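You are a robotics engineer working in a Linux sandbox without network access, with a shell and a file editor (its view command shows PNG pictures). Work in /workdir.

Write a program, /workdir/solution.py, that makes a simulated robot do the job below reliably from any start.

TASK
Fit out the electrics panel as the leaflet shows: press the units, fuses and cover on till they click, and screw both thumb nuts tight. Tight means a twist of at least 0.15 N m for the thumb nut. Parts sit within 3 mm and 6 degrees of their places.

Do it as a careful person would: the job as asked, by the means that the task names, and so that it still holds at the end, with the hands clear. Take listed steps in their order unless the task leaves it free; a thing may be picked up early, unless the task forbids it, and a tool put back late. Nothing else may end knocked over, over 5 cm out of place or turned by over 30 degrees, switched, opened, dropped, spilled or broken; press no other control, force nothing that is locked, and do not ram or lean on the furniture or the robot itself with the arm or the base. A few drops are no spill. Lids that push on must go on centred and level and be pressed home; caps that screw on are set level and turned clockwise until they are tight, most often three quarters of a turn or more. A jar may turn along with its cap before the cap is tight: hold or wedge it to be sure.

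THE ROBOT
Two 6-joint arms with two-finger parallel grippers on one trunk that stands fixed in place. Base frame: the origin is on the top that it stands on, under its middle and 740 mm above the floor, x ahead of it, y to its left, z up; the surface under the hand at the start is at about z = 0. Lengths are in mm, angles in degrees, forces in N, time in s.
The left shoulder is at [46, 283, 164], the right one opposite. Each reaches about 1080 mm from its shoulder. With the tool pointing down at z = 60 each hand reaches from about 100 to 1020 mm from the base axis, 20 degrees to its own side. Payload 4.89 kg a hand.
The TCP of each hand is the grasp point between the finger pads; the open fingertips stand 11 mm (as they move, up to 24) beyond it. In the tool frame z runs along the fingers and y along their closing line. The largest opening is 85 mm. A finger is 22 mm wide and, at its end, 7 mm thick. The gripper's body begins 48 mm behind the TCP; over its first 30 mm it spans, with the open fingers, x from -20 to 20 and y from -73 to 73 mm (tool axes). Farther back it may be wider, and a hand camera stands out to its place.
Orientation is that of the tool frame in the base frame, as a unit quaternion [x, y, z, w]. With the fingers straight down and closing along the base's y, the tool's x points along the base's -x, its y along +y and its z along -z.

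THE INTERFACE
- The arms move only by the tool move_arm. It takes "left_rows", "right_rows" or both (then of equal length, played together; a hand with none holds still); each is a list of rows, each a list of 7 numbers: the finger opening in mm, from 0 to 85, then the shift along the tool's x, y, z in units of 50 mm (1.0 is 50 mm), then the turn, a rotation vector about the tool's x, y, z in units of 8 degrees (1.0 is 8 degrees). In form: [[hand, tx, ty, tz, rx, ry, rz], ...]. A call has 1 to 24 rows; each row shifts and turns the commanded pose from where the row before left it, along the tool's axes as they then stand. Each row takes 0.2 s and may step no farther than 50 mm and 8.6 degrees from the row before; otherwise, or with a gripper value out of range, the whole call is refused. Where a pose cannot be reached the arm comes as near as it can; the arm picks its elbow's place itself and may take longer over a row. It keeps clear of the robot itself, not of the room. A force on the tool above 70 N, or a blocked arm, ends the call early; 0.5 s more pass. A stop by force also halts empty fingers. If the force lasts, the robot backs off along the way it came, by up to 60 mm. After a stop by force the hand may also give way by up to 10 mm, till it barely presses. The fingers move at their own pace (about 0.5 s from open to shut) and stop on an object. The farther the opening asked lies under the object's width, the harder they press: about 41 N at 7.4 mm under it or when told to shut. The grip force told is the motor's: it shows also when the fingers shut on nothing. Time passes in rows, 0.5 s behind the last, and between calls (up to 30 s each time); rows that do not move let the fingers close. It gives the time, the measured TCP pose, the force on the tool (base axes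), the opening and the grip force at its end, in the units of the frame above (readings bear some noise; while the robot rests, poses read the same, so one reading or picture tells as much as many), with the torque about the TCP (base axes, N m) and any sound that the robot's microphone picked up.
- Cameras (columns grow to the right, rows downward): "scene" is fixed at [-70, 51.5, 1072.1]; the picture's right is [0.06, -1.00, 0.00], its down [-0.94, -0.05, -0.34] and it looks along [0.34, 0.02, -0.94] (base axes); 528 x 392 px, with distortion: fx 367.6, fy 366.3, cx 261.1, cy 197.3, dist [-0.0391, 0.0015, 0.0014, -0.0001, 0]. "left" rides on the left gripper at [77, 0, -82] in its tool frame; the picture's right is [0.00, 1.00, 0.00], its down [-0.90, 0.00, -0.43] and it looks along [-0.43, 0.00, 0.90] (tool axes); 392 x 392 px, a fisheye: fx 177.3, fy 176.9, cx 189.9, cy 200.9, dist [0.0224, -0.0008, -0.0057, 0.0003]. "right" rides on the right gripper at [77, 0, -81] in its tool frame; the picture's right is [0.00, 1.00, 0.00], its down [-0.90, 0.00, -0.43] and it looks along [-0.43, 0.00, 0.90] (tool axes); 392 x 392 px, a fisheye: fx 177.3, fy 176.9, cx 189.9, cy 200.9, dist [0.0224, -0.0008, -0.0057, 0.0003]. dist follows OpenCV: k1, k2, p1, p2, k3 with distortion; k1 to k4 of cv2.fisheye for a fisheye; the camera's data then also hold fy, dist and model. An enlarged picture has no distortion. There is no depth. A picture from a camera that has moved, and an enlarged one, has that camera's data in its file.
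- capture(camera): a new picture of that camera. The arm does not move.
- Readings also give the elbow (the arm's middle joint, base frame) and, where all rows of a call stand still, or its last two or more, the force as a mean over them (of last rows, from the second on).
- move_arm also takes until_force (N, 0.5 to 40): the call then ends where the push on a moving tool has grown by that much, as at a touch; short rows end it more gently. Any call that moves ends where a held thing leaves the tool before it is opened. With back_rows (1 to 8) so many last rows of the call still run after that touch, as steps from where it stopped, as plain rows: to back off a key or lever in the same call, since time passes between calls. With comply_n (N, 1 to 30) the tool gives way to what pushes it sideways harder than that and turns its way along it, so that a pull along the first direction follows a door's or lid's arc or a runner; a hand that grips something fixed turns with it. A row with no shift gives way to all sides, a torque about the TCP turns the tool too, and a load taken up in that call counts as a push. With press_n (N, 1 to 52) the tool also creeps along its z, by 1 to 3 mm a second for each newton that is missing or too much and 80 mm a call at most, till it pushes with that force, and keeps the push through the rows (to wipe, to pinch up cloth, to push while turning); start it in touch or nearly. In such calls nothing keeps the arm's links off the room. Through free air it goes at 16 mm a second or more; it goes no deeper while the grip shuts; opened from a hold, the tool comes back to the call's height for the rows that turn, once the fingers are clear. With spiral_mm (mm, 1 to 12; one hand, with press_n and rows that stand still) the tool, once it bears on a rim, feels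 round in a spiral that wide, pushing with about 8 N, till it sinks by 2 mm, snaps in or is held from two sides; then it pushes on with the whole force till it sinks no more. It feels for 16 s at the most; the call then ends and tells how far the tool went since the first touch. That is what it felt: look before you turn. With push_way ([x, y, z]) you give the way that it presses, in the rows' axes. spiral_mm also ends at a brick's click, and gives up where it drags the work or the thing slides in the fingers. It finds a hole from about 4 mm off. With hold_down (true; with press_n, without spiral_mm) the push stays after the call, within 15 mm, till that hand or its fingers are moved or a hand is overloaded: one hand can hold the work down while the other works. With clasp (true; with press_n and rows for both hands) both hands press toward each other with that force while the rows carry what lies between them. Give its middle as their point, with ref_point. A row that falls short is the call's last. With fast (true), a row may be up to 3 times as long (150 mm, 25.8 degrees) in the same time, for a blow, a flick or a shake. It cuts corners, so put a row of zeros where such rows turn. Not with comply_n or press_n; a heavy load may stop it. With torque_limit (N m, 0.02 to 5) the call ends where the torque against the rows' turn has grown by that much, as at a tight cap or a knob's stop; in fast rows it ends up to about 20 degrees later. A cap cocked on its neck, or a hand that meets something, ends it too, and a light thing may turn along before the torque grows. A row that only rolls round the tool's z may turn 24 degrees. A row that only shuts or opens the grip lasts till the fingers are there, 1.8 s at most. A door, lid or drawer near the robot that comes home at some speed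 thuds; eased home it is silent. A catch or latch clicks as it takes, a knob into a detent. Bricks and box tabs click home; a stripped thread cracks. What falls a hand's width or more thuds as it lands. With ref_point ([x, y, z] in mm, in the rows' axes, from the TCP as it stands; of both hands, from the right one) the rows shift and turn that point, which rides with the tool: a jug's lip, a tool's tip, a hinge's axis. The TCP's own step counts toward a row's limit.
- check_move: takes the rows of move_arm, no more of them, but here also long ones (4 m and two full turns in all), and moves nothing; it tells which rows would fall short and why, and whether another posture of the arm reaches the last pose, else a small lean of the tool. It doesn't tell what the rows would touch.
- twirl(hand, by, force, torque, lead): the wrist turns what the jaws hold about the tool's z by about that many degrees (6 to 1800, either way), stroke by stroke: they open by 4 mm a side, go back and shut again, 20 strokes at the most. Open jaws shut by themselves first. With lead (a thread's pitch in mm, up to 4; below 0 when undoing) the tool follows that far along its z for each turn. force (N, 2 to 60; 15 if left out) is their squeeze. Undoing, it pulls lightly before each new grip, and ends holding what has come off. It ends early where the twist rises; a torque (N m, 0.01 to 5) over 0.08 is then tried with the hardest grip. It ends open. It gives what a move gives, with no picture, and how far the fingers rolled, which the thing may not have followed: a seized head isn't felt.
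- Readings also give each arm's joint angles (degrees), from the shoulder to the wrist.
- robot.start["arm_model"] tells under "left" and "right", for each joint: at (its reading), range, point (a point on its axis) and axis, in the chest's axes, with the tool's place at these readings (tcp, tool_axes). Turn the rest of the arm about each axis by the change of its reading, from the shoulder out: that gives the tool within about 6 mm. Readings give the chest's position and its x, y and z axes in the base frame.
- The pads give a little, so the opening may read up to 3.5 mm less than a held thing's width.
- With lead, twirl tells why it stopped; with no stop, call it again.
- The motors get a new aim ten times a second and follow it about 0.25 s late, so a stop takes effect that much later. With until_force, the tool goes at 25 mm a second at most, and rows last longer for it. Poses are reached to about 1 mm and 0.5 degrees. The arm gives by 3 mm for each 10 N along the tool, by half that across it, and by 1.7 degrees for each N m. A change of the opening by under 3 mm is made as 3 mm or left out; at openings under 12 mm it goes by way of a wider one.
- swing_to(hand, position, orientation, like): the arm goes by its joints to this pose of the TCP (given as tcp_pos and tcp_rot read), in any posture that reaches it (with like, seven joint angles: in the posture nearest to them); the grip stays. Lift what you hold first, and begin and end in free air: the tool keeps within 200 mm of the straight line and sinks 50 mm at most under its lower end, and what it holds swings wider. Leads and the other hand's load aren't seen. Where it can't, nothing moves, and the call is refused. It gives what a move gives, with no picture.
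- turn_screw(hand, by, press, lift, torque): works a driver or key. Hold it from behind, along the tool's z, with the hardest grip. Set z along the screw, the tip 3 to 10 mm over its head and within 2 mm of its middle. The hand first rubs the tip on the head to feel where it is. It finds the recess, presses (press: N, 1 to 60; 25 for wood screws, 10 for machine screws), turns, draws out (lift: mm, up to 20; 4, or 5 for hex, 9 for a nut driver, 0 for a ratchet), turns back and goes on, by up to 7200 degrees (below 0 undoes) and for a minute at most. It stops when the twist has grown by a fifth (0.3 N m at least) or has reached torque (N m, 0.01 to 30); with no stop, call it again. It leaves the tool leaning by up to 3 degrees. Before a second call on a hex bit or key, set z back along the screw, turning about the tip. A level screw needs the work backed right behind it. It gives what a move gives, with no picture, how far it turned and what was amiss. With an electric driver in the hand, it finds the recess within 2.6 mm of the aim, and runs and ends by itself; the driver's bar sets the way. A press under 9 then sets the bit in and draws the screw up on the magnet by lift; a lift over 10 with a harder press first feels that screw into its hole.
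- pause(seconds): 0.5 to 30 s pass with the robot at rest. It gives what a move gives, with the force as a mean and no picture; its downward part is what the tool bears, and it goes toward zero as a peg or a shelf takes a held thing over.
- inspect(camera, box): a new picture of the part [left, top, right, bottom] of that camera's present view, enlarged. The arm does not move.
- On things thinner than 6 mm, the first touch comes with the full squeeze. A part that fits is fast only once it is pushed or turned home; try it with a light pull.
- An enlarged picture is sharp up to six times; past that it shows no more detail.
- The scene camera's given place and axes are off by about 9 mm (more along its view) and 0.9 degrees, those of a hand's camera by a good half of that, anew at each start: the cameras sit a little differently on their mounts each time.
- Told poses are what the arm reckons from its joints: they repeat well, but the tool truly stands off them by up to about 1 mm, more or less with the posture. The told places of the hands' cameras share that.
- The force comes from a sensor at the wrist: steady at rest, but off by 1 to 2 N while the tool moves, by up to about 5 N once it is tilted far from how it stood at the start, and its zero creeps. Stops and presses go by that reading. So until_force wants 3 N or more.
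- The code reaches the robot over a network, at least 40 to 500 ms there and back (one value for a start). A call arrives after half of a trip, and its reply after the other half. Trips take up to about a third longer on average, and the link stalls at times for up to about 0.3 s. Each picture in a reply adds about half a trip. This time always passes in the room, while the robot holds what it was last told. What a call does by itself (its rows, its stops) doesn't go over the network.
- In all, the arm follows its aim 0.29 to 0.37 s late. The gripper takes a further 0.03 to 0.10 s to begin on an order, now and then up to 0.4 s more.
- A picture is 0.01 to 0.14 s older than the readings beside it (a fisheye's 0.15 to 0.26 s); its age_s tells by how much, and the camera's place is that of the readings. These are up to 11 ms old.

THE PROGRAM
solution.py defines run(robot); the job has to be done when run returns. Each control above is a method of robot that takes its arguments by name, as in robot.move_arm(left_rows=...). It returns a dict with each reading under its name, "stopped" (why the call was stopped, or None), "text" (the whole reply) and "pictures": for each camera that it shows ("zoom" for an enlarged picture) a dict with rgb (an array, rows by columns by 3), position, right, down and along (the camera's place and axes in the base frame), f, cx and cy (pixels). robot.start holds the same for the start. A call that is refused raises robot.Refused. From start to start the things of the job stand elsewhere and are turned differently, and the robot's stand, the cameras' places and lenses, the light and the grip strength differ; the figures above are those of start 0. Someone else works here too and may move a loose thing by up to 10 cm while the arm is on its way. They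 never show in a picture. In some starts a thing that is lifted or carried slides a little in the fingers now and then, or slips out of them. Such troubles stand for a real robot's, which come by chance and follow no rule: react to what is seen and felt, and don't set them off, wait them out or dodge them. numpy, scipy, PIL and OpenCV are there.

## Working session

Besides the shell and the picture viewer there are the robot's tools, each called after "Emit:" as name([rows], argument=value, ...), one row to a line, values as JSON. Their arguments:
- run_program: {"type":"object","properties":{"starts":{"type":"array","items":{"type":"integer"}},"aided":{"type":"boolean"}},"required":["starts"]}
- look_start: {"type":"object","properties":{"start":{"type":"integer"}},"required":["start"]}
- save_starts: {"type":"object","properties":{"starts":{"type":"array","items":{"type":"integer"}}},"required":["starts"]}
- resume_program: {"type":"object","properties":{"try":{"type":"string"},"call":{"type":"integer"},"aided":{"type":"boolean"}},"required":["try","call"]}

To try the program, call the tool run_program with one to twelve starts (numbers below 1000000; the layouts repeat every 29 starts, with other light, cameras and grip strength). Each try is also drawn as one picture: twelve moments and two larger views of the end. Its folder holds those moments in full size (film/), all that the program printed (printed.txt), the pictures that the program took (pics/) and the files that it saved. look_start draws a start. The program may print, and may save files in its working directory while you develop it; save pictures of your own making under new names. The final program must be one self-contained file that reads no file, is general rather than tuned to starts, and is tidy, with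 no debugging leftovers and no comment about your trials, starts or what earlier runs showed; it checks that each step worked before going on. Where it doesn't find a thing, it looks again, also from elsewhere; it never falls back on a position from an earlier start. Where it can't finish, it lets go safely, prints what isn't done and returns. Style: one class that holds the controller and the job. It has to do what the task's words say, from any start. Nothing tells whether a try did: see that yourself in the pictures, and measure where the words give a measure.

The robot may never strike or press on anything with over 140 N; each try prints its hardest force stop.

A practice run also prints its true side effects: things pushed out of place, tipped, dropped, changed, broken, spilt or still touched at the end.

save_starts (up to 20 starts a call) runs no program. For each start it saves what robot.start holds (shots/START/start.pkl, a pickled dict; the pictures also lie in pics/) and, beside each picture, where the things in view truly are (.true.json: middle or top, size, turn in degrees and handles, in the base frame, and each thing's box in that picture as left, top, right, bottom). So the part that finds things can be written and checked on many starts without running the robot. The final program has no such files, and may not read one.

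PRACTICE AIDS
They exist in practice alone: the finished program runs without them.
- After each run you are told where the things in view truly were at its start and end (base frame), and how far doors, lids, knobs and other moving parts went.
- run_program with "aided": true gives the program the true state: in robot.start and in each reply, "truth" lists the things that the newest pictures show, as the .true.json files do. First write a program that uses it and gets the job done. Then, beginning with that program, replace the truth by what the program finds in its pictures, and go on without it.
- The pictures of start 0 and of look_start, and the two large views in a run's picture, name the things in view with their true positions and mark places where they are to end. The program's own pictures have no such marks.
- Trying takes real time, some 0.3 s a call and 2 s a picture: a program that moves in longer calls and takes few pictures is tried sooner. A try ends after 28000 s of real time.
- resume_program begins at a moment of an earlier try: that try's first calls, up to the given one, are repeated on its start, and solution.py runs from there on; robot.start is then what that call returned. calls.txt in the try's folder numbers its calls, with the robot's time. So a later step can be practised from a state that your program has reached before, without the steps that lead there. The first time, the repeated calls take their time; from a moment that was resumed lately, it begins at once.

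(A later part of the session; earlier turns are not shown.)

```bash
cd /workdir; ls -la . dev dev/src data runs; wc -l dev/src/*.py dev/*.py; cat dev/src/a_geom.py
```

```text
.:
total 36
drwxr-xr-x  8 agent agent 4096 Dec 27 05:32 .
drwxr-xr-x 22 root  root  4096 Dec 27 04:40 ..
drwxr-xr-x  2 agent agent 4096 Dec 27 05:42 data
drwxr-xr-x  4 agent agent 4096 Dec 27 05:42 dev
drwxr-xr-x  2 agent agent 4096 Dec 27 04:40 pics
drwxr-xr-x 25 agent agent 4096 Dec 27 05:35 runs
drwxr-xr-x 31 agent agent 4096 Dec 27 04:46 shots
-rw-r--r--  1 agent agent 2141 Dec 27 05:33 solution.py
drwxr-xr-x  3 agent agent 4096 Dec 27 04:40 start0

data:
total 420616
drwxr-xr-x 2 agent agent     4096 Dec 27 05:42 .
drwxr-xr-x 8 agent agent     4096 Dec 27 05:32 ..
-rw-r--r-- 1 agent agent 31366112 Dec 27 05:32 0.pkl
-rw-r--r-- 1 agent agent 31366797 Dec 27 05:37 1.pkl
-rw-r--r-- 1 agent agent 31368922 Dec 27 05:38 10.pkl
-rw-r--r-- 1 agent agent 31368789 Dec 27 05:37 12.pkl
-rw-r--r-- 1 agent agent 31367565 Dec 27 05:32 14.pkl
-rw-r--r-- 1 agent agent 31371293 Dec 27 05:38 16.pkl
-rw-r--r-- 1 agent agent 31368463 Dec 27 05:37 2.pkl
-rw-r--r-- 1 agent agent 31368435 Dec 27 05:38 21.pkl
-rw-r--r-- 1 agent agent 29945799 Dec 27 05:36 3.pkl
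-rw-r--r-- 1 agent agent 31368898 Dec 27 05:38 4.pkl
-rw-r--r-- 1 agent agent 31366521 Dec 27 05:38 5.pkl
-rw-r--r-- 1 agent agent 24240336 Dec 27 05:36 6.pkl
-rw-r--r-- 1 agent agent 31368664 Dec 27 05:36 7.pkl
-rw-r--r-- 1 agent agent 31363494 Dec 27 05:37 9.pkl
-rw-r--r-- 1 agent agent      798 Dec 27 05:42 cal0.pk
-rw-r--r-- 1 agent agent      798 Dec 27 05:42 cal1.pk
-rw-r--r-- 1 agent agent      798 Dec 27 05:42 cal10.pk
-rw-r--r-- 1 agent agent      798 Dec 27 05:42 cal12.pk
-rw-r--r-- 1 agent agent      798 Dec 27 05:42 cal14.pk
-rw-r--r-- 1 agent agent      798 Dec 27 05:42 cal16.pk
-rw-r--r-- 1 agent agent      798 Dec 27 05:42 cal2.pk
-rw-r--r-- 1 agent agent      798 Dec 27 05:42 cal21.pk
-rw-r--r-- 1 agent agent      798 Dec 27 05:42 cal3.pk
-rw-r--r-- 1 agent agent      798 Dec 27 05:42 cal4.pk
-rw-r--r-- 1 agent agent      798 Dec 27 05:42 cal5.pk
-rw-r--r-- 1 agent agent      798 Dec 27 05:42 cal6.pk
-rw-r--r-- 1 agent agent      798 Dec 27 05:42 cal7.pk
-rw-r--r-- 1 agent agent      798 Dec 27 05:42 cal9.pk

dev:
total 18228
drwxr-xr-x 4 agent agent    4096 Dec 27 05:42 .
drwxr-xr-x 8 agent agent    4096 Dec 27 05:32 ..
drwxr-xr-x 2 agent agent    4096 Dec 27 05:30 __pycache__
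-rw-r--r-- 1 agent agent 2522445 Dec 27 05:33 a.png
-rw-r--r-- 1 agent agent 1696194 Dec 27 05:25 b.png
-rw-r--r-- 1 agent agent    1275 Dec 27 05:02 ba0.py
-rw-r--r-- 1 agent agent    2593 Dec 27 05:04 ba1.py
-rw-r--r-- 1 agent agent 2083927 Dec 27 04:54 c.png
-rw-r--r-- 1 agent agent    2313 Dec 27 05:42 devutil.py
-rw-r--r-- 1 agent agent    2141 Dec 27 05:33 gather.py
-rw-r--r-- 1 agent agent     244 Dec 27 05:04 he0.pkl
-rw-r--r-- 1 agent agent    2507 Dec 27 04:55 kin.py
-rw-r--r-- 1 agent agent    4778 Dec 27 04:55 lib0.py
-rw-r--r-- 1 agent agent 2498935 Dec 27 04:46 m0.png
-rw-r--r-- 1 agent agent 2506293 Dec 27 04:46 m1.png
-rw-r--r-- 1 agent agent 2488887 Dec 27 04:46 m2.png
-rw-r--r-- 1 agent agent 2562478 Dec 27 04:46 m3.png
-rw-r--r-- 1 agent agent 2176441 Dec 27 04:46 m4.png
-rw-r--r-- 1 agent agent     921 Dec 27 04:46 mont.py
-rw-r--r-- 1 agent agent    1827 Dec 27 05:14 panel.pkl
-rw-r--r-- 1 agent agent    4730 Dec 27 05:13 panelfit.py
-rw-r--r-- 1 agent agent     957 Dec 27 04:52 sheet.py
drwxr-xr-x 2 agent agent    4096 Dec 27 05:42 src
-rw-r--r-- 1 agent agent     849 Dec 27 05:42 t_cal.py
-rw-r--r-- 1 agent agent    1483 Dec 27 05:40 t_col0.py
-rw-r--r-- 1 agent agent    1149 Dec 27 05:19 t_grip.py
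-rw-r--r-- 1 agent agent    1548 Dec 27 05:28 t_guard.py
-rw-r--r-- 1 agent agent    1281 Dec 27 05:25 t_ortho.py
-rw-r--r-- 1 agent agent     337 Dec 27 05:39 t_q.py
-rw-r--r-- 1 agent agent    1551 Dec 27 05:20 t_stand.py
-rw-r--r-- 1 agent agent     909 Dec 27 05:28 t_tri.py
-rw-r--r-- 1 agent agent     616 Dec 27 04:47 truth.py
-rw-r--r-- 1 agent agent    5405 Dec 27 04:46 truth.txt

dev/src:
total 68
drwxr-xr-x 2 agent agent  4096 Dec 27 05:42 .
drwxr-xr-x 4 agent agent  4096 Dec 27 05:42 ..
-rw-r--r-- 1 agent agent  9487 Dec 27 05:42 a_geom.py
-rw-r--r-- 1 agent agent  6105 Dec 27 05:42 b_edge.py
-rw-r--r-- 1 agent agent  7725 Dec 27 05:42 c_arm.py
-rw-r--r-- 1 agent agent  2693 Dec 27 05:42 d_things.py
-rw-r--r-- 1 agent agent  5819 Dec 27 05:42 e_regions.py
-rw-r--r-- 1 agent agent 10569 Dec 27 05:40 m_move.py
-rw-r--r-- 1 agent agent  5487 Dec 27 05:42 n_look.py

runs:
total 100
drwxr-xr-x 25 agent agent 4096 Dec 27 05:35 .
drwxr-xr-x  8 agent agent 4096 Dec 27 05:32 ..
drwxr-xr-x  3 agent agent 4096 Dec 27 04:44 002_start1
drwxr-xr-x  4 agent agent 4096 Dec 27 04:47 004_start0
drwxr-xr-x  4 agent agent 4096 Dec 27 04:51 005_start0
drwxr-xr-x  4 agent agent 4096 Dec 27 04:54 006_start0
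drwxr-xr-x  4 agent agent 4096 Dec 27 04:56 007_start0
drwxr-xr-x  4 agent agent 4096 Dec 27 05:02 008_start0
drwxr-xr-x  4 agent agent 4096 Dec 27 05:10 009_start0
drwxr-xr-x  4 agent agent 4096 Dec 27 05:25 010_start0
drwxr-xr-x  4 agent agent 4096 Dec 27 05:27 011_start0
drwxr-xr-x  4 agent agent 4096 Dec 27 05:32 012_start0
drwxr-xr-x  4 agent agent 4096 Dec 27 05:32 012_start14
drwxr-xr-x  4 agent agent 4096 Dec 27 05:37 013_start1
drwxr-xr-x  4 agent agent 4096 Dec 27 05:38 013_start10
drwxr-xr-x  4 agent agent 4096 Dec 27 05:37 013_start12
drwxr-xr-x  4 agent agent 4096 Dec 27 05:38 013_start16
drwxr-xr-x  4 agent agent 4096 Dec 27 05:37 013_start2
drwxr-xr-x  4 agent agent 4096 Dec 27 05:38 013_start21
drwxr-xr-x  4 agent agent 4096 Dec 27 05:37 013_start3
drwxr-xr-x  4 agent agent 4096 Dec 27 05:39 013_start4
drwxr-xr-x  4 agent agent 4096 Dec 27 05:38 013_start5
drwxr-xr-x  4 agent agent 4096 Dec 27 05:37 013_start6
drwxr-xr-x  4 agent agent 4096 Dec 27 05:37 013_start7
drwxr-xr-x  4 agent agent 4096 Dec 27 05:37 013_start9
  215 dev/src/a_geom.py
  114 dev/src/b_edge.py
  143 dev/src/c_arm.py
   38 dev/src/d_things.py
  115 dev/src/e_regions.py
  211 dev/src/m_move.py
   94 dev/src/n_look.py
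   23 dev/ba0.py
   46 dev/ba1.py
   46 dev/devutil.py
   36 dev/gather.py
   46 dev/kin.py
   93 dev/lib0.py
   19 dev/mont.py
   65 dev/panelfit.py
   13 dev/sheet.py
   13 dev/t_cal.py
   22 dev/t_col0.py
   20 dev/t_grip.py
   28 dev/t_guard.py
   16 dev/t_ortho.py
    7 dev/t_q.py
   27 dev/t_stand.py
   12 dev/t_tri.py
   14 dev/truth.py
 1476 total
import itertools
from types import SimpleNamespace as Record

import cv2
import numpy as np
from scipy.optimize import least_squares
from scipy.spatial.transform import Rotation

# ----------------------------------------------------------------------------
# Poses. Lengths are in mm, angles in degrees, poses are 4 x 4 matrices.
# ----------------------------------------------------------------------------

X, Y, Z = np.eye(3)


def unit(v):
    v = np.asarray(v, float)
    return v / np.maximum(np.linalg.norm(v, axis=-1, keepdims=True), 1e-9)


def pose(position=(0, 0, 0), rotation=np.eye(3)):
    T = np.eye(4)
    T[:3, :3], T[:3, 3] = rotation, position
    return T


def turn(vector):
    """The rotation matrix of a rotation vector."""
    return Rotation.from_rotvec(np.radians(vector)).as_matrix()


def turn_of(R):
    """The rotation vector of a rotation matrix."""
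    return np.degrees(Rotation.from_matrix(R[..., :3, :3]).as_rotvec())


def angle_between(a, b):
    return np.degrees(np.arccos(np.clip(np.sum(unit(a) * unit(b), -1), -1, 1)))


def frame(position, z, x):
    """The pose with this z axis whose x axis is nearest to the given one."""
    z = unit(z)
    y = unit(np.cross(z, x))
    return pose(position, np.column_stack([np.cross(y, z), y, z]))


def inverse(T):
    return pose(-T[:3, :3].T @ T[:3, 3], T[:3, :3].T)


def apply(T, points):
    return np.asarray(points, float) @ T[:3, :3].T + T[:3, 3]


def moved(T, shift):
    """T shifted along the axes that it is given in."""
    return pose(T[:3, 3] + shift, T[:3, :3])


def nudged(T, step):
    """T shifted by step[:3] and turned about its own origin by step[3:]."""
    return pose(T[:3, 3] + step[:3], turn(step[3:]) @ T[:3, :3])


def difference(A, B):
    """The step that takes B to A."""
    return np.r_[A[:3, 3] - B[:3, 3], turn_of(A[:3, :3] @ B[:3, :3].T)]


def between(A, B, share):
    return nudged(A, difference(B, A) * share)


def backed(T, distance):
    """The tool's pose that far back along its fingers."""
    return moved(T, -distance * T[:3, 2])


def pointing_down(position, yaw=0.0):
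    return pose(position, turn(Z * yaw) @ np.diag([-1.0, 1.0, -1.0]))


# ----------------------------------------------------------------------------
# Shapes. Everything is made of convex solids and of flat marks on them.
# ----------------------------------------------------------------------------


COLOURS = ("dark", "light", "blue", "red", "orange", "yellow", "green", "mat", "wood")
DIRECTIONS = np.array([[np.sqrt(1 - z * z) * np.cos(2.4 * i), np.sqrt(1 - z * z) * np.sin(2.4 * i), z]
                       for i, z in enumerate(np.linspace(-0.99, 0.99, 100))])


def outline(sides):
    if sides == 4:
        return np.array([[1.0, 1], [-1, 1], [-1, -1], [1, -1]])
    angles = np.arange(sides) * 2 * np.pi / sides
    return np.column_stack([np.cos(angles), np.sin(angles)])


def solid(colour, rings, at=(0, 0), sides=4, rounding=0.0):
    """A convex solid through level rings (z, size along x, size along y), bottom to top."""
    low, high = rings[0][0] + rounding, rings[-1][0] - rounding
    corners = np.array([
        np.c_[at + outline(sides) * (np.array(size) / 2 - rounding), np.full(sides, np.clip(z, low, high))]
        for z, *size in rings])
    walls = unit(np.cross(np.roll(corners, -1, 1)[:-1] - corners[:-1], corners[1:] - corners[:-1]))
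    normals = np.vstack([walls.reshape(-1, 3), -Z, Z])
    offsets = (corners.reshape(-1, 3) @ normals.T).max(0) + rounding
    return Record(colour=colour, corners=corners, walls=walls, rounding=rounding, normals=normals, offsets=offsets)


def box(colour, size, z, at=(0, 0), rounding=0.0):
    return solid(colour, [(z[0], *size), (z[1], *size)], at, 4, rounding)


def drum(colour, diameter, z, at=(0, 0), rounding=0.0, sides=20):
    return solid(colour, [(z[0], diameter, diameter), (z[1], diameter, diameter)], at, sides, rounding)


def mark(size, z, at=(0, 0), sides=4, facing=1, colour=None):
    """A label or the rim of a hole on a level face."""
    return Record(corners=np.c_[at + outline(sides) * np.array(size) / 2, np.full(sides, z)],
                  normal=Z * facing, colour=colour)


def placed(solids, T):
    """The solids as they stand at T."""
    R = T[:3, :3]
    return [Record(colour=s.colour, corners=apply(T, s.corners), walls=s.walls @ R.T, rounding=s.rounding,
                   normals=s.normals @ R.T, offsets=s.offsets + s.normals @ R.T @ T[:3, 3]) for s in solids]


def gaps(points, solids):
    """How far each point is at least from the nearest solid; below 0 inside one."""
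    if not solids:
        return np.full(points.shape[:-1], np.inf)
    firsts = np.cumsum([0] + [len(s.offsets) for s in solids[:-1]])
    heights = points @ np.vstack([s.normals for s in solids]).T - np.concatenate([s.offsets for s in solids])
    return np.maximum.reduceat(heights, firsts, axis=-1).min(-1)


def hidden(points, eye, solids, margin=-0.3):
    """Which points the solids, grown by the margin, hide from the eye."""
    result = np.zeros(len(points), bool)
    rays = eye - points
    for s in solids:
        rate = rays @ s.normals.T
        rate = np.where(np.abs(rate) < 1e-9, 1e-9, rate)
        cross = (s.offsets + margin - points @ s.normals.T) / rate
        enter = np.where(rate < 0, cross, 0).max(1)
        result |= np.maximum(enter, 0) < np.where(rate > 0, cross, 1).min(1).clip(None, 1)
    return result


def edges_of(solids, marks, step):
    """Points along all edges, with the way of the edge and the normals of the faces that meet there."""
    lines = []
    for s in solids:
        rings, sides = s.corners.shape[:2]
        faces = np.concatenate([np.tile(s.normals[-2], (1, sides, 1)), s.walls, np.tile(s.normals[-1], (1, sides, 1))])
        for r, k in itertools.product(range(rings), range(sides)):
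            start = s.corners[r, k]
            lines.append((start, s.corners[r, (k + 1) % sides], faces[r, k], faces[r + 1, k], s.rounding, s.colour))
            if r + 1 < rings:
                lines.append((start, s.corners[r + 1, k], s.walls[r, k - 1], s.walls[r, k], s.rounding, s.colour))
    for m in marks:
        lines += [(a, b, m.normal, m.normal, 0.0, m.colour) for a, b in zip(m.corners, np.roll(m.corners, -1, 0))]
    rows = []
    for a, b, n1, n2, rounding, colour in lines:
        count = max(1, int(np.linalg.norm(b - a) / step + 0.37))
        rows += [(a + (b - a) * (i + 0.5) / count, unit(b - a), n1, n2, rounding, colour) for i in range(count)]
    points, ways, n1, n2, rounding, colour = (np.array(column) for column in zip(*rows))
    bend = np.sum(n1 * n2, 1)
    return Record(points=points, ways=ways, n1=n1, n2=n2, rounding=rounding, colour=colour,
                  flat=bend > 0.9999, smooth=(bend > 0.9) & (bend <= 0.9999))


def skin_of(solids, marks, step):
    """Patches all over the outside, with their areas and colours and the directions that each can be seen from."""
    rows = []
    for s in solids:
        ends = [np.broadcast_to(ring.mean(0), ring.shape) for ring in s.corners[[0, -1]]]
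        rings, sides = np.array([ends[0], *s.corners, ends[1]]), s.corners.shape[1]
        faces = [np.tile(s.normals[-2], (sides, 1)), *s.walls, np.tile(s.normals[-1], (sides, 1))]
        for r, k in itertools.product(range(len(faces)), range(sides)):
            a, b, c, d = rings[r, k - 1], rings[r, k], rings[r + 1, k - 1], rings[r + 1, k]
            up = int(np.linalg.norm(c + d - a - b) / 2 / step) + 1
            for share in (np.arange(up) + 0.5) / up:
                left, right = a + (c - a) * share, b + (d - b) * share
                across = int(np.linalg.norm(right - left) / step) + 1
                area = np.linalg.norm(np.cross(right - left, c + d - a - b)) / (2 * up * across)
                rows += [(left + (right - left) * (i + 0.5) / across + s.rounding * faces[r][k - 1], faces[r][k - 1],
                          area * (1 + s.rounding / 10), COLOURS.index(s.colour)) for i in range(across)]
    points, normals, areas, colours = (np.array(column) for column in zip(*rows))
    for m in marks:
        inside = np.all(np.abs(points - m.corners.mean(0)) < np.ptp(m.corners, axis=0) / 2 + 0.1 * Z, axis=1)
        colours[inside] = COLOURS.index(m.colour)
    outside = gaps(points + 0.2 * normals, solids) > 0.1
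    points, normals, areas, colours = points[outside], normals[outside], areas[outside], colours[outside]
    seen = [~hidden(points + 0.2 * normals, 1000 * way, solids, 0.0) for way in DIRECTIONS]
    return Record(points=points.astype(np.float32), facing=(normals * areas[:, None]).astype(np.float32),
                  colours=colours, seen=np.array(seen, np.float32))


def shape(solids, marks=(), step=2.5, patch=None, centred=False):
    """Solids and marks with their edges and, given a patch size, their skin. A centred one is lowered by half its height."""
    if centred:
        lowering = pose(-Z * max(s.corners[..., 2].max() + s.rounding for s in solids) / 2)
        solids = placed(solids, lowering)
        marks = [Record(**{**vars(m), "corners": apply(lowering, m.corners)}) for m in marks]
    edges = edges_of(solids, marks, step)
    hull = np.vstack([s.corners.reshape(-1, 3) + s.rounding * way for s in solids for way in (*np.eye(3), *-np.eye(3))])
    return Record(solids=list(solids), edges=edges, skin=patch and skin_of(solids, marks, patch),
                  hull=np.unique(hull.round(2), axis=0), size=np.ptp(hull, axis=0))
```

```bash
cd /workdir/dev; cat src/b_edge.py src/c_arm.py
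```

```text
# ----------------------------------------------------------------------------
# Fitting shapes to the edges in pictures. A view is an enlarged picture with
# its camera's pose, its lens and the solids that may hide something in it.
# ----------------------------------------------------------------------------


def project(view, points):
    v = (points - view.camera[:3, 3]) @ view.camera[:3, :3]
    return view.centre + view.f * v[..., :2] / np.maximum(v[..., 2:], 1.0)


def sample(image, uv):
    """The image at the pixel positions uv (rows x columns x 2)."""
    return cv2.remap(image, uv.astype(np.float32), None, cv2.INTER_LINEAR, borderMode=cv2.BORDER_REPLICATE)


def in_picture(view, uv, border=4):
    return np.all((uv > border) & (uv < np.array(view.rgb.shape[1::-1]) - 1 - border), -1)


def tone(view, blur):
    """The picture, blurred, on a scale that evens out edges in bright and in dark places."""
    if blur not in view.tones:
        view.tones[blur] = np.log(cv2.GaussianBlur(view.rgb.astype(np.float32), (0, 0), blur) + 25)
    return view.tones[blur]


def visible_edges(model, T, view):
    """The edge points of the model at T that the view shows, and how their pixels move with them."""
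    e, eye = model.edges, apply(inverse(T), view.camera[:3, 3])
    rays = unit(eye - e.points)
    d1, d2 = np.sum(e.n1 * rays, 1), np.sum(e.n2 * rays, 1)
    rim = (d1 > 0) != (d2 > 0)
    keep = np.flatnonzero(np.where(e.flat, d1 > 0.25, rim | (~e.smooth & (np.minimum(d1, d2) > 0.15))))
    rim, middle = rim[keep], unit(e.n1[keep] + e.n2[keep])
    across = unit(np.cross(e.ways[keep], rays[keep]))
    across *= np.where(np.sum(across * middle, 1) < 0, -1.0, 1.0)[:, None]
    points = e.points[keep] + e.rounding[keep, None] * np.where(rim[:, None], across, middle)
    world = apply(T, points)
    uv = project(view, world)
    seen = in_picture(view, uv) & ~hidden(points, eye, model.solids)
    seen[seen] = ~hidden(world[seen], view.camera[:3, 3], view.screens, 0.5)
    keep, rim, world, uv, across = keep[seen], rim[seen], world[seen], uv[seen], across[seen] @ T[:3, :3].T
    along = unit(project(view, world + 0.1 * e.ways[keep] @ T[:3, :3].T) - uv)
    normal = along[:, ::-1] * [1, -1]
    normal *= np.where(np.sum(normal * (project(view, world + 0.1 * across) - uv), 1) < 0, -1.0, 1.0)[:, None]
    depth = (world - view.camera[:3, 3]) @ view.camera[:3, 2]
    slope = np.c_[normal, -np.sum(normal * (uv - view.centre), 1) / view.f] @ view.camera[:3, :3].T
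    trust = np.where(rim | e.flat[keep], 1.0, 0.5 / (1 + e.rounding[keep]) ** 2)
    return Record(index=keep, rim=rim, world=world, uv=uv, along=along, normal=normal, slope=slope,
                  scale=view.f / depth, trust=trust, colour=e.colour[keep])


def match_edges(model, T, view, reach):
    """Adds to the visible edges how far (mm) the picture's nearest edge lies from each, and how clear it is."""
    m = visible_edges(model, T, view)
    m.offset = m.clear = np.zeros(len(m.uv))
    if not len(m.uv):
        return m
    half = 12
    pitch = max(0.6, reach * np.median(m.scale) / half)
    blur = 0.8 if pitch < 1.1 else 1.4 if pitch < 2.2 else 2.4
    steps = np.arange(-half - 2, half + 3) * pitch
    line = m.uv[:, None] + steps[:, None] * m.normal[:, None]
    lanes = [sample(tone(view, blur), line + side * 2 * blur * m.along[:, None]) for side in (-1, 0, 1)]
    profile = sum(lanes) / 3
    rise = np.linalg.norm(profile[:, 2:] - profile[:, :-2], axis=2) / (2 * pitch)
    drift = np.linalg.norm(lanes[2] - lanes[0], axis=2)[:, 1:-1] / (4 * blur)
    strength = np.maximum(rise - drift, 0) * blur
    clear = strength ** 2 / (strength ** 2 + 0.025 ** 2)
    peak = (rise[:, 1:-1] >= rise[:, :-2]) & (rise[:, 1:-1] >= rise[:, 2:])
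    near = np.exp(-2 * (steps[2:-2] / (reach * m.scale[:, None])) ** 2)
    merit = peak * near * clear[:, 1:-1] * strength[:, 1:-1] ** 0.3
    best, rows = merit.argmax(1), np.arange(len(m.uv))
    a, b, c = (rise[rows, best + i] for i in range(3))
    fraction = np.clip(0.5 * (a - c) / np.minimum(a - 2 * b + c, -1e-9), -0.5, 0.5)
    m.offset = (steps[best + 2] + fraction * pitch) / m.scale
    m.clear = clear[rows, best + 1] * (merit[rows, best] > 0)
    return m


def edge_rows(m, centre):
    """How the matched offsets change with a step (shift, and turn about the centre) of the model."""
    return np.c_[m.slope, np.radians(np.cross(m.world - centre, m.slope))]


def edge_weights(m, residual, width):
    return m.trust * m.clear / (1 + (residual / width) ** 2) ** 2


def fit_edges(model, T, views, reaches, play=0.4, stiffness=(0.01,) * 6):
    """Moves the model from T onto the edges in the views. Each view may be off by about the play (mm).

    The stiffness holds it near T, for shifts along and turns about its own axes.
    Returns the pose and the share of its outline that the views bear out.
    """
    start, shifts = T, np.zeros((len(views), 3))
    axes = np.kron(np.eye(2), T[:3, :3])
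    hold = np.diag(np.r_[np.zeros(6), np.full(shifts.size, 1 / play ** 2)])
    hold[:6, :6] = axes @ np.diag(stiffness) @ axes.T
    for reach in reaches:
        matches = [match_edges(model, moved(T, shift), view, reach) for view, shift in zip(views, shifts)]
        m = Record(**{key: np.concatenate([vars(one)[key] for one in matches])
                      for key in ("offset", "clear", "trust", "rim")})
        rows = np.vstack([np.c_[edge_rows(one, T[:3, 3]), np.kron(which, one.slope)]
                          for one, which in zip(matches, np.eye(len(views)))])
        strain, step = np.r_[difference(T, start), shifts.ravel()], np.zeros(len(hold))
        for width in (reach / 1.5, reach / 2.5, reach / 3.5):
            weighted = rows.T * edge_weights(m, m.offset - rows @ step, width) * 3 / reach ** 2
            step = np.linalg.solve(weighted @ rows + hold, weighted @ m.offset - hold @ strain)
        T, shifts = nudged(T, step[:6]), shifts + step[6:].reshape(-1, 3)
    borne = m.clear / (1 + ((m.offset - rows @ step) / (0.4 * reach)) ** 2)
    return T, np.sum(borne * m.trust) / (np.sum(m.trust) + 3)


# ----------------------------------------------------------------------------
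# The robot's build. The right arm is the mirror image of the left one.
# ----------------------------------------------------------------------------

HANDS = ("left", "right")
OTHER = {"left": "right", "right": "left"}
SIDE = {"left": 1.0, "right": -1.0}
ARM_BASE = np.array([60.0, 420.0, 163.9])
UPPER_ARM, FOREARM, WRIST_ASIDE, WRIST_AHEAD, HAND_LENGTH = 425.0, 392.0, 134.0, 100.0, 242.0
JOINT_RANGE = np.array([[-166, 166], [-90, 108], [14, 160], [-62, 269], [12, 166], [-171, 171]], float)
JOINT_SWING = np.array([12.0, 12.0, 8.0, 5.0, 4.0, 3.0])  # mm that a degree of each joint moves the hand
FIXED_BALLS, TRUNK_BALLS, WRIST_BALLS = 7, 16, 32  # where base and shoulder end, the upper arm ends, the wrist begins
LEAST_REACH = 120.0  # with the wrist nearer to the base's axis the arm may flip over
RESTING = np.array([-32.0, -15.0, 105.0, 90.0, 90.0, 0.0])
STOWED = np.array([122.0, -15.0, 50.0, 35.0, 90.0, 60.0])
ROOM = [box("mat", (3000, 3000), (-50, 0)), box("light", (3000, 100), (0, 2000), (0, 800)),
        box("light", (100, 3000), (0, 2000), (830, 0))]
UNSEEN = [box("dark", (800, 1400), (0, 160), (600, 0)), box("dark", (500, 1000), (0, 275), (750, 0))]
STAND = ([drum("dark", 112, (0, 60), sides=12), drum("dark", 90, (60, 85), sides=12),
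          box("dark", (224, 56), (82, 105), (-38, 0)), box("dark", (170, 140), (780, 950), (-120, 0))]
         + placed([drum("dark", 40, (0, 760), sides=8)], frame((8, 0, 100), (-0.28, 0, 1), X))
         + [solid("dark", rings, ARM_BASE[:2] * [1, s], 16) for s in (1, -1)
            for rings in ([(0, 154, 154), (20, 154, 154), (60, 124, 124)], [(0, 124, 124), (235, 124, 124)])])


def arm_links(hand, joints):
    """For rows of joint angles: the tool's poses, and the arm's links as (start, end, radius, number of balls)."""
    q1, q2, q3, q4, q5, q6 = np.radians(np.atleast_2d(joints)).T[..., None]
    s = SIDE[hand]
    base = ARM_BASE * [1, s, 1] + 0 * q1
    out, aside = np.cos(q1) * X - s * np.sin(q1) * Y, -np.sin(q1) * X - s * np.cos(q1) * Y
    elbow = base + UPPER_ARM * (np.sin(q2) * out + np.cos(q2) * Z)
    wrist1 = elbow + FOREARM * (np.sin(q2 + q3) * out + np.cos(q2 + q3) * Z)
    pitch = q2 + q3 - q4
    ahead, up = np.cos(pitch) * out - np.sin(pitch) * Z, np.sin(pitch) * out + np.cos(pitch) * Z
    wrist2 = wrist1 + WRIST_ASIDE * aside
    wrist3 = wrist2 + WRIST_AHEAD * ahead
    z = np.cos(q5) * aside - np.sin(q5) * up
    x = s * np.sin(q6) * np.cross(z, ahead) - np.cos(q6) * ahead
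    tools = np.tile(np.eye(4), (len(z), 1, 1))
    tools[:, :3] = np.stack([x, np.cross(z, x), z, wrist3 + HAND_LENGTH * z], -1)
    links = [(base - 150 * Z, base + 15 * Z, 68, 4), (base + 70 * aside, base + 150 * aside, 66, 3),
             (base + 138 * aside, elbow + 138 * aside, 52, 9), (elbow, elbow + 150 * aside, 66, 4),
             (elbow, wrist1, 47, 9), (wrist1 - 15 * aside, wrist1 + 70 * aside, 46, 3),
             (wrist2 - 20 * ahead, wrist2 + 50 * ahead, 46, 3), (wrist3 - 20 * z, wrist3 + 100 * z, 46, 4)]
    return tools, links


def wrist_reach(joints):
    _, q2, q3, q4, _, _ = np.radians(joints).T
    return UPPER_ARM * np.sin(q2) + FOREARM * np.sin(q2 + q3) + WRIST_AHEAD * np.cos(q2 + q3 - q4)


def solve_arm(hand, T):
    """The joint angles that put the tool at T, elbow up; None if there are none within their ranges."""
    mirror = np.array([1, SIDE[hand], 1])
    x, z = T[:3, 0] * mirror, T[:3, 2] * mirror
    wrist3 = T[:3, 3] * mirror - HAND_LENGTH * z - ARM_BASE
    radius = np.hypot(*wrist3[:2])
    if radius < np.hypot(WRIST_ASIDE, LEAST_REACH):
        return None
    bearing = np.arctan2(wrist3[1], wrist3[0]) + np.arcsin(WRIST_ASIDE / radius)
    out, aside = np.array([np.cos(bearing), np.sin(bearing), 0]), np.array([np.sin(bearing), -np.cos(bearing), 0])
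    q5 = np.arccos(np.clip(z @ aside, -0.9999, 0.9999))
    up = (np.cos(q5) * aside - z) / np.sin(q5)
    pitch = np.arctan2(up @ out, up[2])
    ahead = np.cos(pitch) * out - np.sin(pitch) * Z
    wrist1 = wrist3 - WRIST_AHEAD * ahead
    u, v = wrist1 @ out, wrist1[2]
    bend = (u * u + v * v - UPPER_ARM ** 2 - FOREARM ** 2) / (2 * UPPER_ARM * FOREARM)
    if abs(bend) > 1:
        return None
    q3 = np.arccos(bend)
    q2 = np.arctan2(u, v) - np.arctan2(FOREARM * np.sin(q3), UPPER_ARM + FOREARM * bend)
    q6 = np.arctan2(x @ np.cross(z, ahead), -x @ ahead)
    middle = JOINT_RANGE.mean(1)
    q = (np.degrees([-bearing, q2, q3, q2 + q3 - pitch, q5, q6]) - middle + 180) % 360 - 180 + middle
    return q if np.all((q >= JOINT_RANGE[:, 0]) & (q <= JOINT_RANGE[:, 1])) else None


def tip_reach(opening):
    """How far the fingertips stand beyond the TCP; they move on an arc."""
    return np.sqrt(57.15 ** 2 - (opening / 2 - 4.93) ** 2) - 32.75


def beam(start, end, width, thickness):
    """A link of the gripper between two points (y, z) of the tool frame."""
    a, b = np.r_[0, start], np.r_[0, end]
    return placed([box("dark", (width, thickness), (-thickness / 2, np.linalg.norm(b - a) + thickness / 2))],
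                  frame(a, b - a, X))[0]


def gripper(opening):
    """The solids of a hand in its tool frame, the two pads first."""
    inner, tip = opening / 2, tip_reach(opening)
    pivot = np.array([inner + 7.5, tip - 44.5])
    swing = np.radians(46) * (1 - opening / 85)
    knuckle = np.array([30.6 + 32 * np.cos(swing - 0.13), -84 + 32 * np.sin(swing - 0.13)])
    pads, rest = [], []
    for s in (1, -1):
        pads.append(box("light", (22, 7.4), (tip - 37.5, tip), (0, s * (inner + 3.7))))
        rest += [box("dark", (16, 8), (tip - 40, tip - 5), (0, s * (inner + 10.5))),
                 beam(pivot * [s, 1], (pivot + [18, -6.5]) * [s, 1], 28, 12),
                 beam((13.2 * s, -78), pivot * [s, 1], 39, 12),
                 beam((pivot + [18, -6.5]) * [s, 1], knuckle * [s, 1], 28, 13)]
    rest += [solid("dark", [(-100, 75, 85), (-63, 36, 62)]), drum("dark", 84, (-200, -100), sides=12),
             box("dark", (18, 35), (-128, -82), (-45, 0)), box("dark", (66, 30), (-122, -80), (68, 0))]
    return pads + rest


def hand_balls(opening):
    """Balls (x, y, z, radius) that wrap a hand."""
    inner, tip = opening / 2, tip_reach(opening)
    fingers = [(0, s * y, z, r) for s in (1, -1)
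               for y, z, r in [(inner + 6, tip - 10, 16), (inner + 15, tip - 40, 24), (inner / 2 + 30, -70, 28)]]
    return np.array(fingers + [(0, 0, -100, 48), (-45, 0, -98, 34), (82, 0, -98, 30), (50, 0, -115, 25)])


def arm_balls(hand, joints, extra):
    """For rows of joint angles: the middles and the radii of balls that wrap the arm and the extra ones on its tool."""
    tools, links = arm_links(hand, joints)
    middles = [np.linspace(start, end, count, axis=1) for start, end, _, count in links]
    middles.append(extra[:, :3] @ tools[:, :3, :3].transpose(0, 2, 1) + tools[:, None, :3, 3])
    return np.concatenate(middles, 1), np.concatenate([np.full(count, r) for *_, r, count in links] + [extra[:, 3]])


def shaded(points, eye, middles, radii):
    """Which points the balls hide from the eye."""
    rays = points - eye
    shares = np.clip(rays @ (middles - eye).T / np.sum(rays ** 2, 1)[:, None], 0, 1)
    return (np.linalg.norm(eye + shares[..., None] * rays[:, None] - middles, axis=2) < radii).any(1)


def camera_pose(picture):
    return frame(picture["position"], picture["along"], picture["right"])


def fisheye_pixel(lens, ray):
    angle = np.arctan2(np.hypot(*ray[:2]), ray[2])
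    radius = angle * (1 + sum(k * angle ** (2 * i + 2) for i, k in enumerate(lens["dist"])))
    return np.array([lens["cx"], lens["cy"]]) + radius * unit(ray[:2]) * [lens["f"], lens["fy"]]
```

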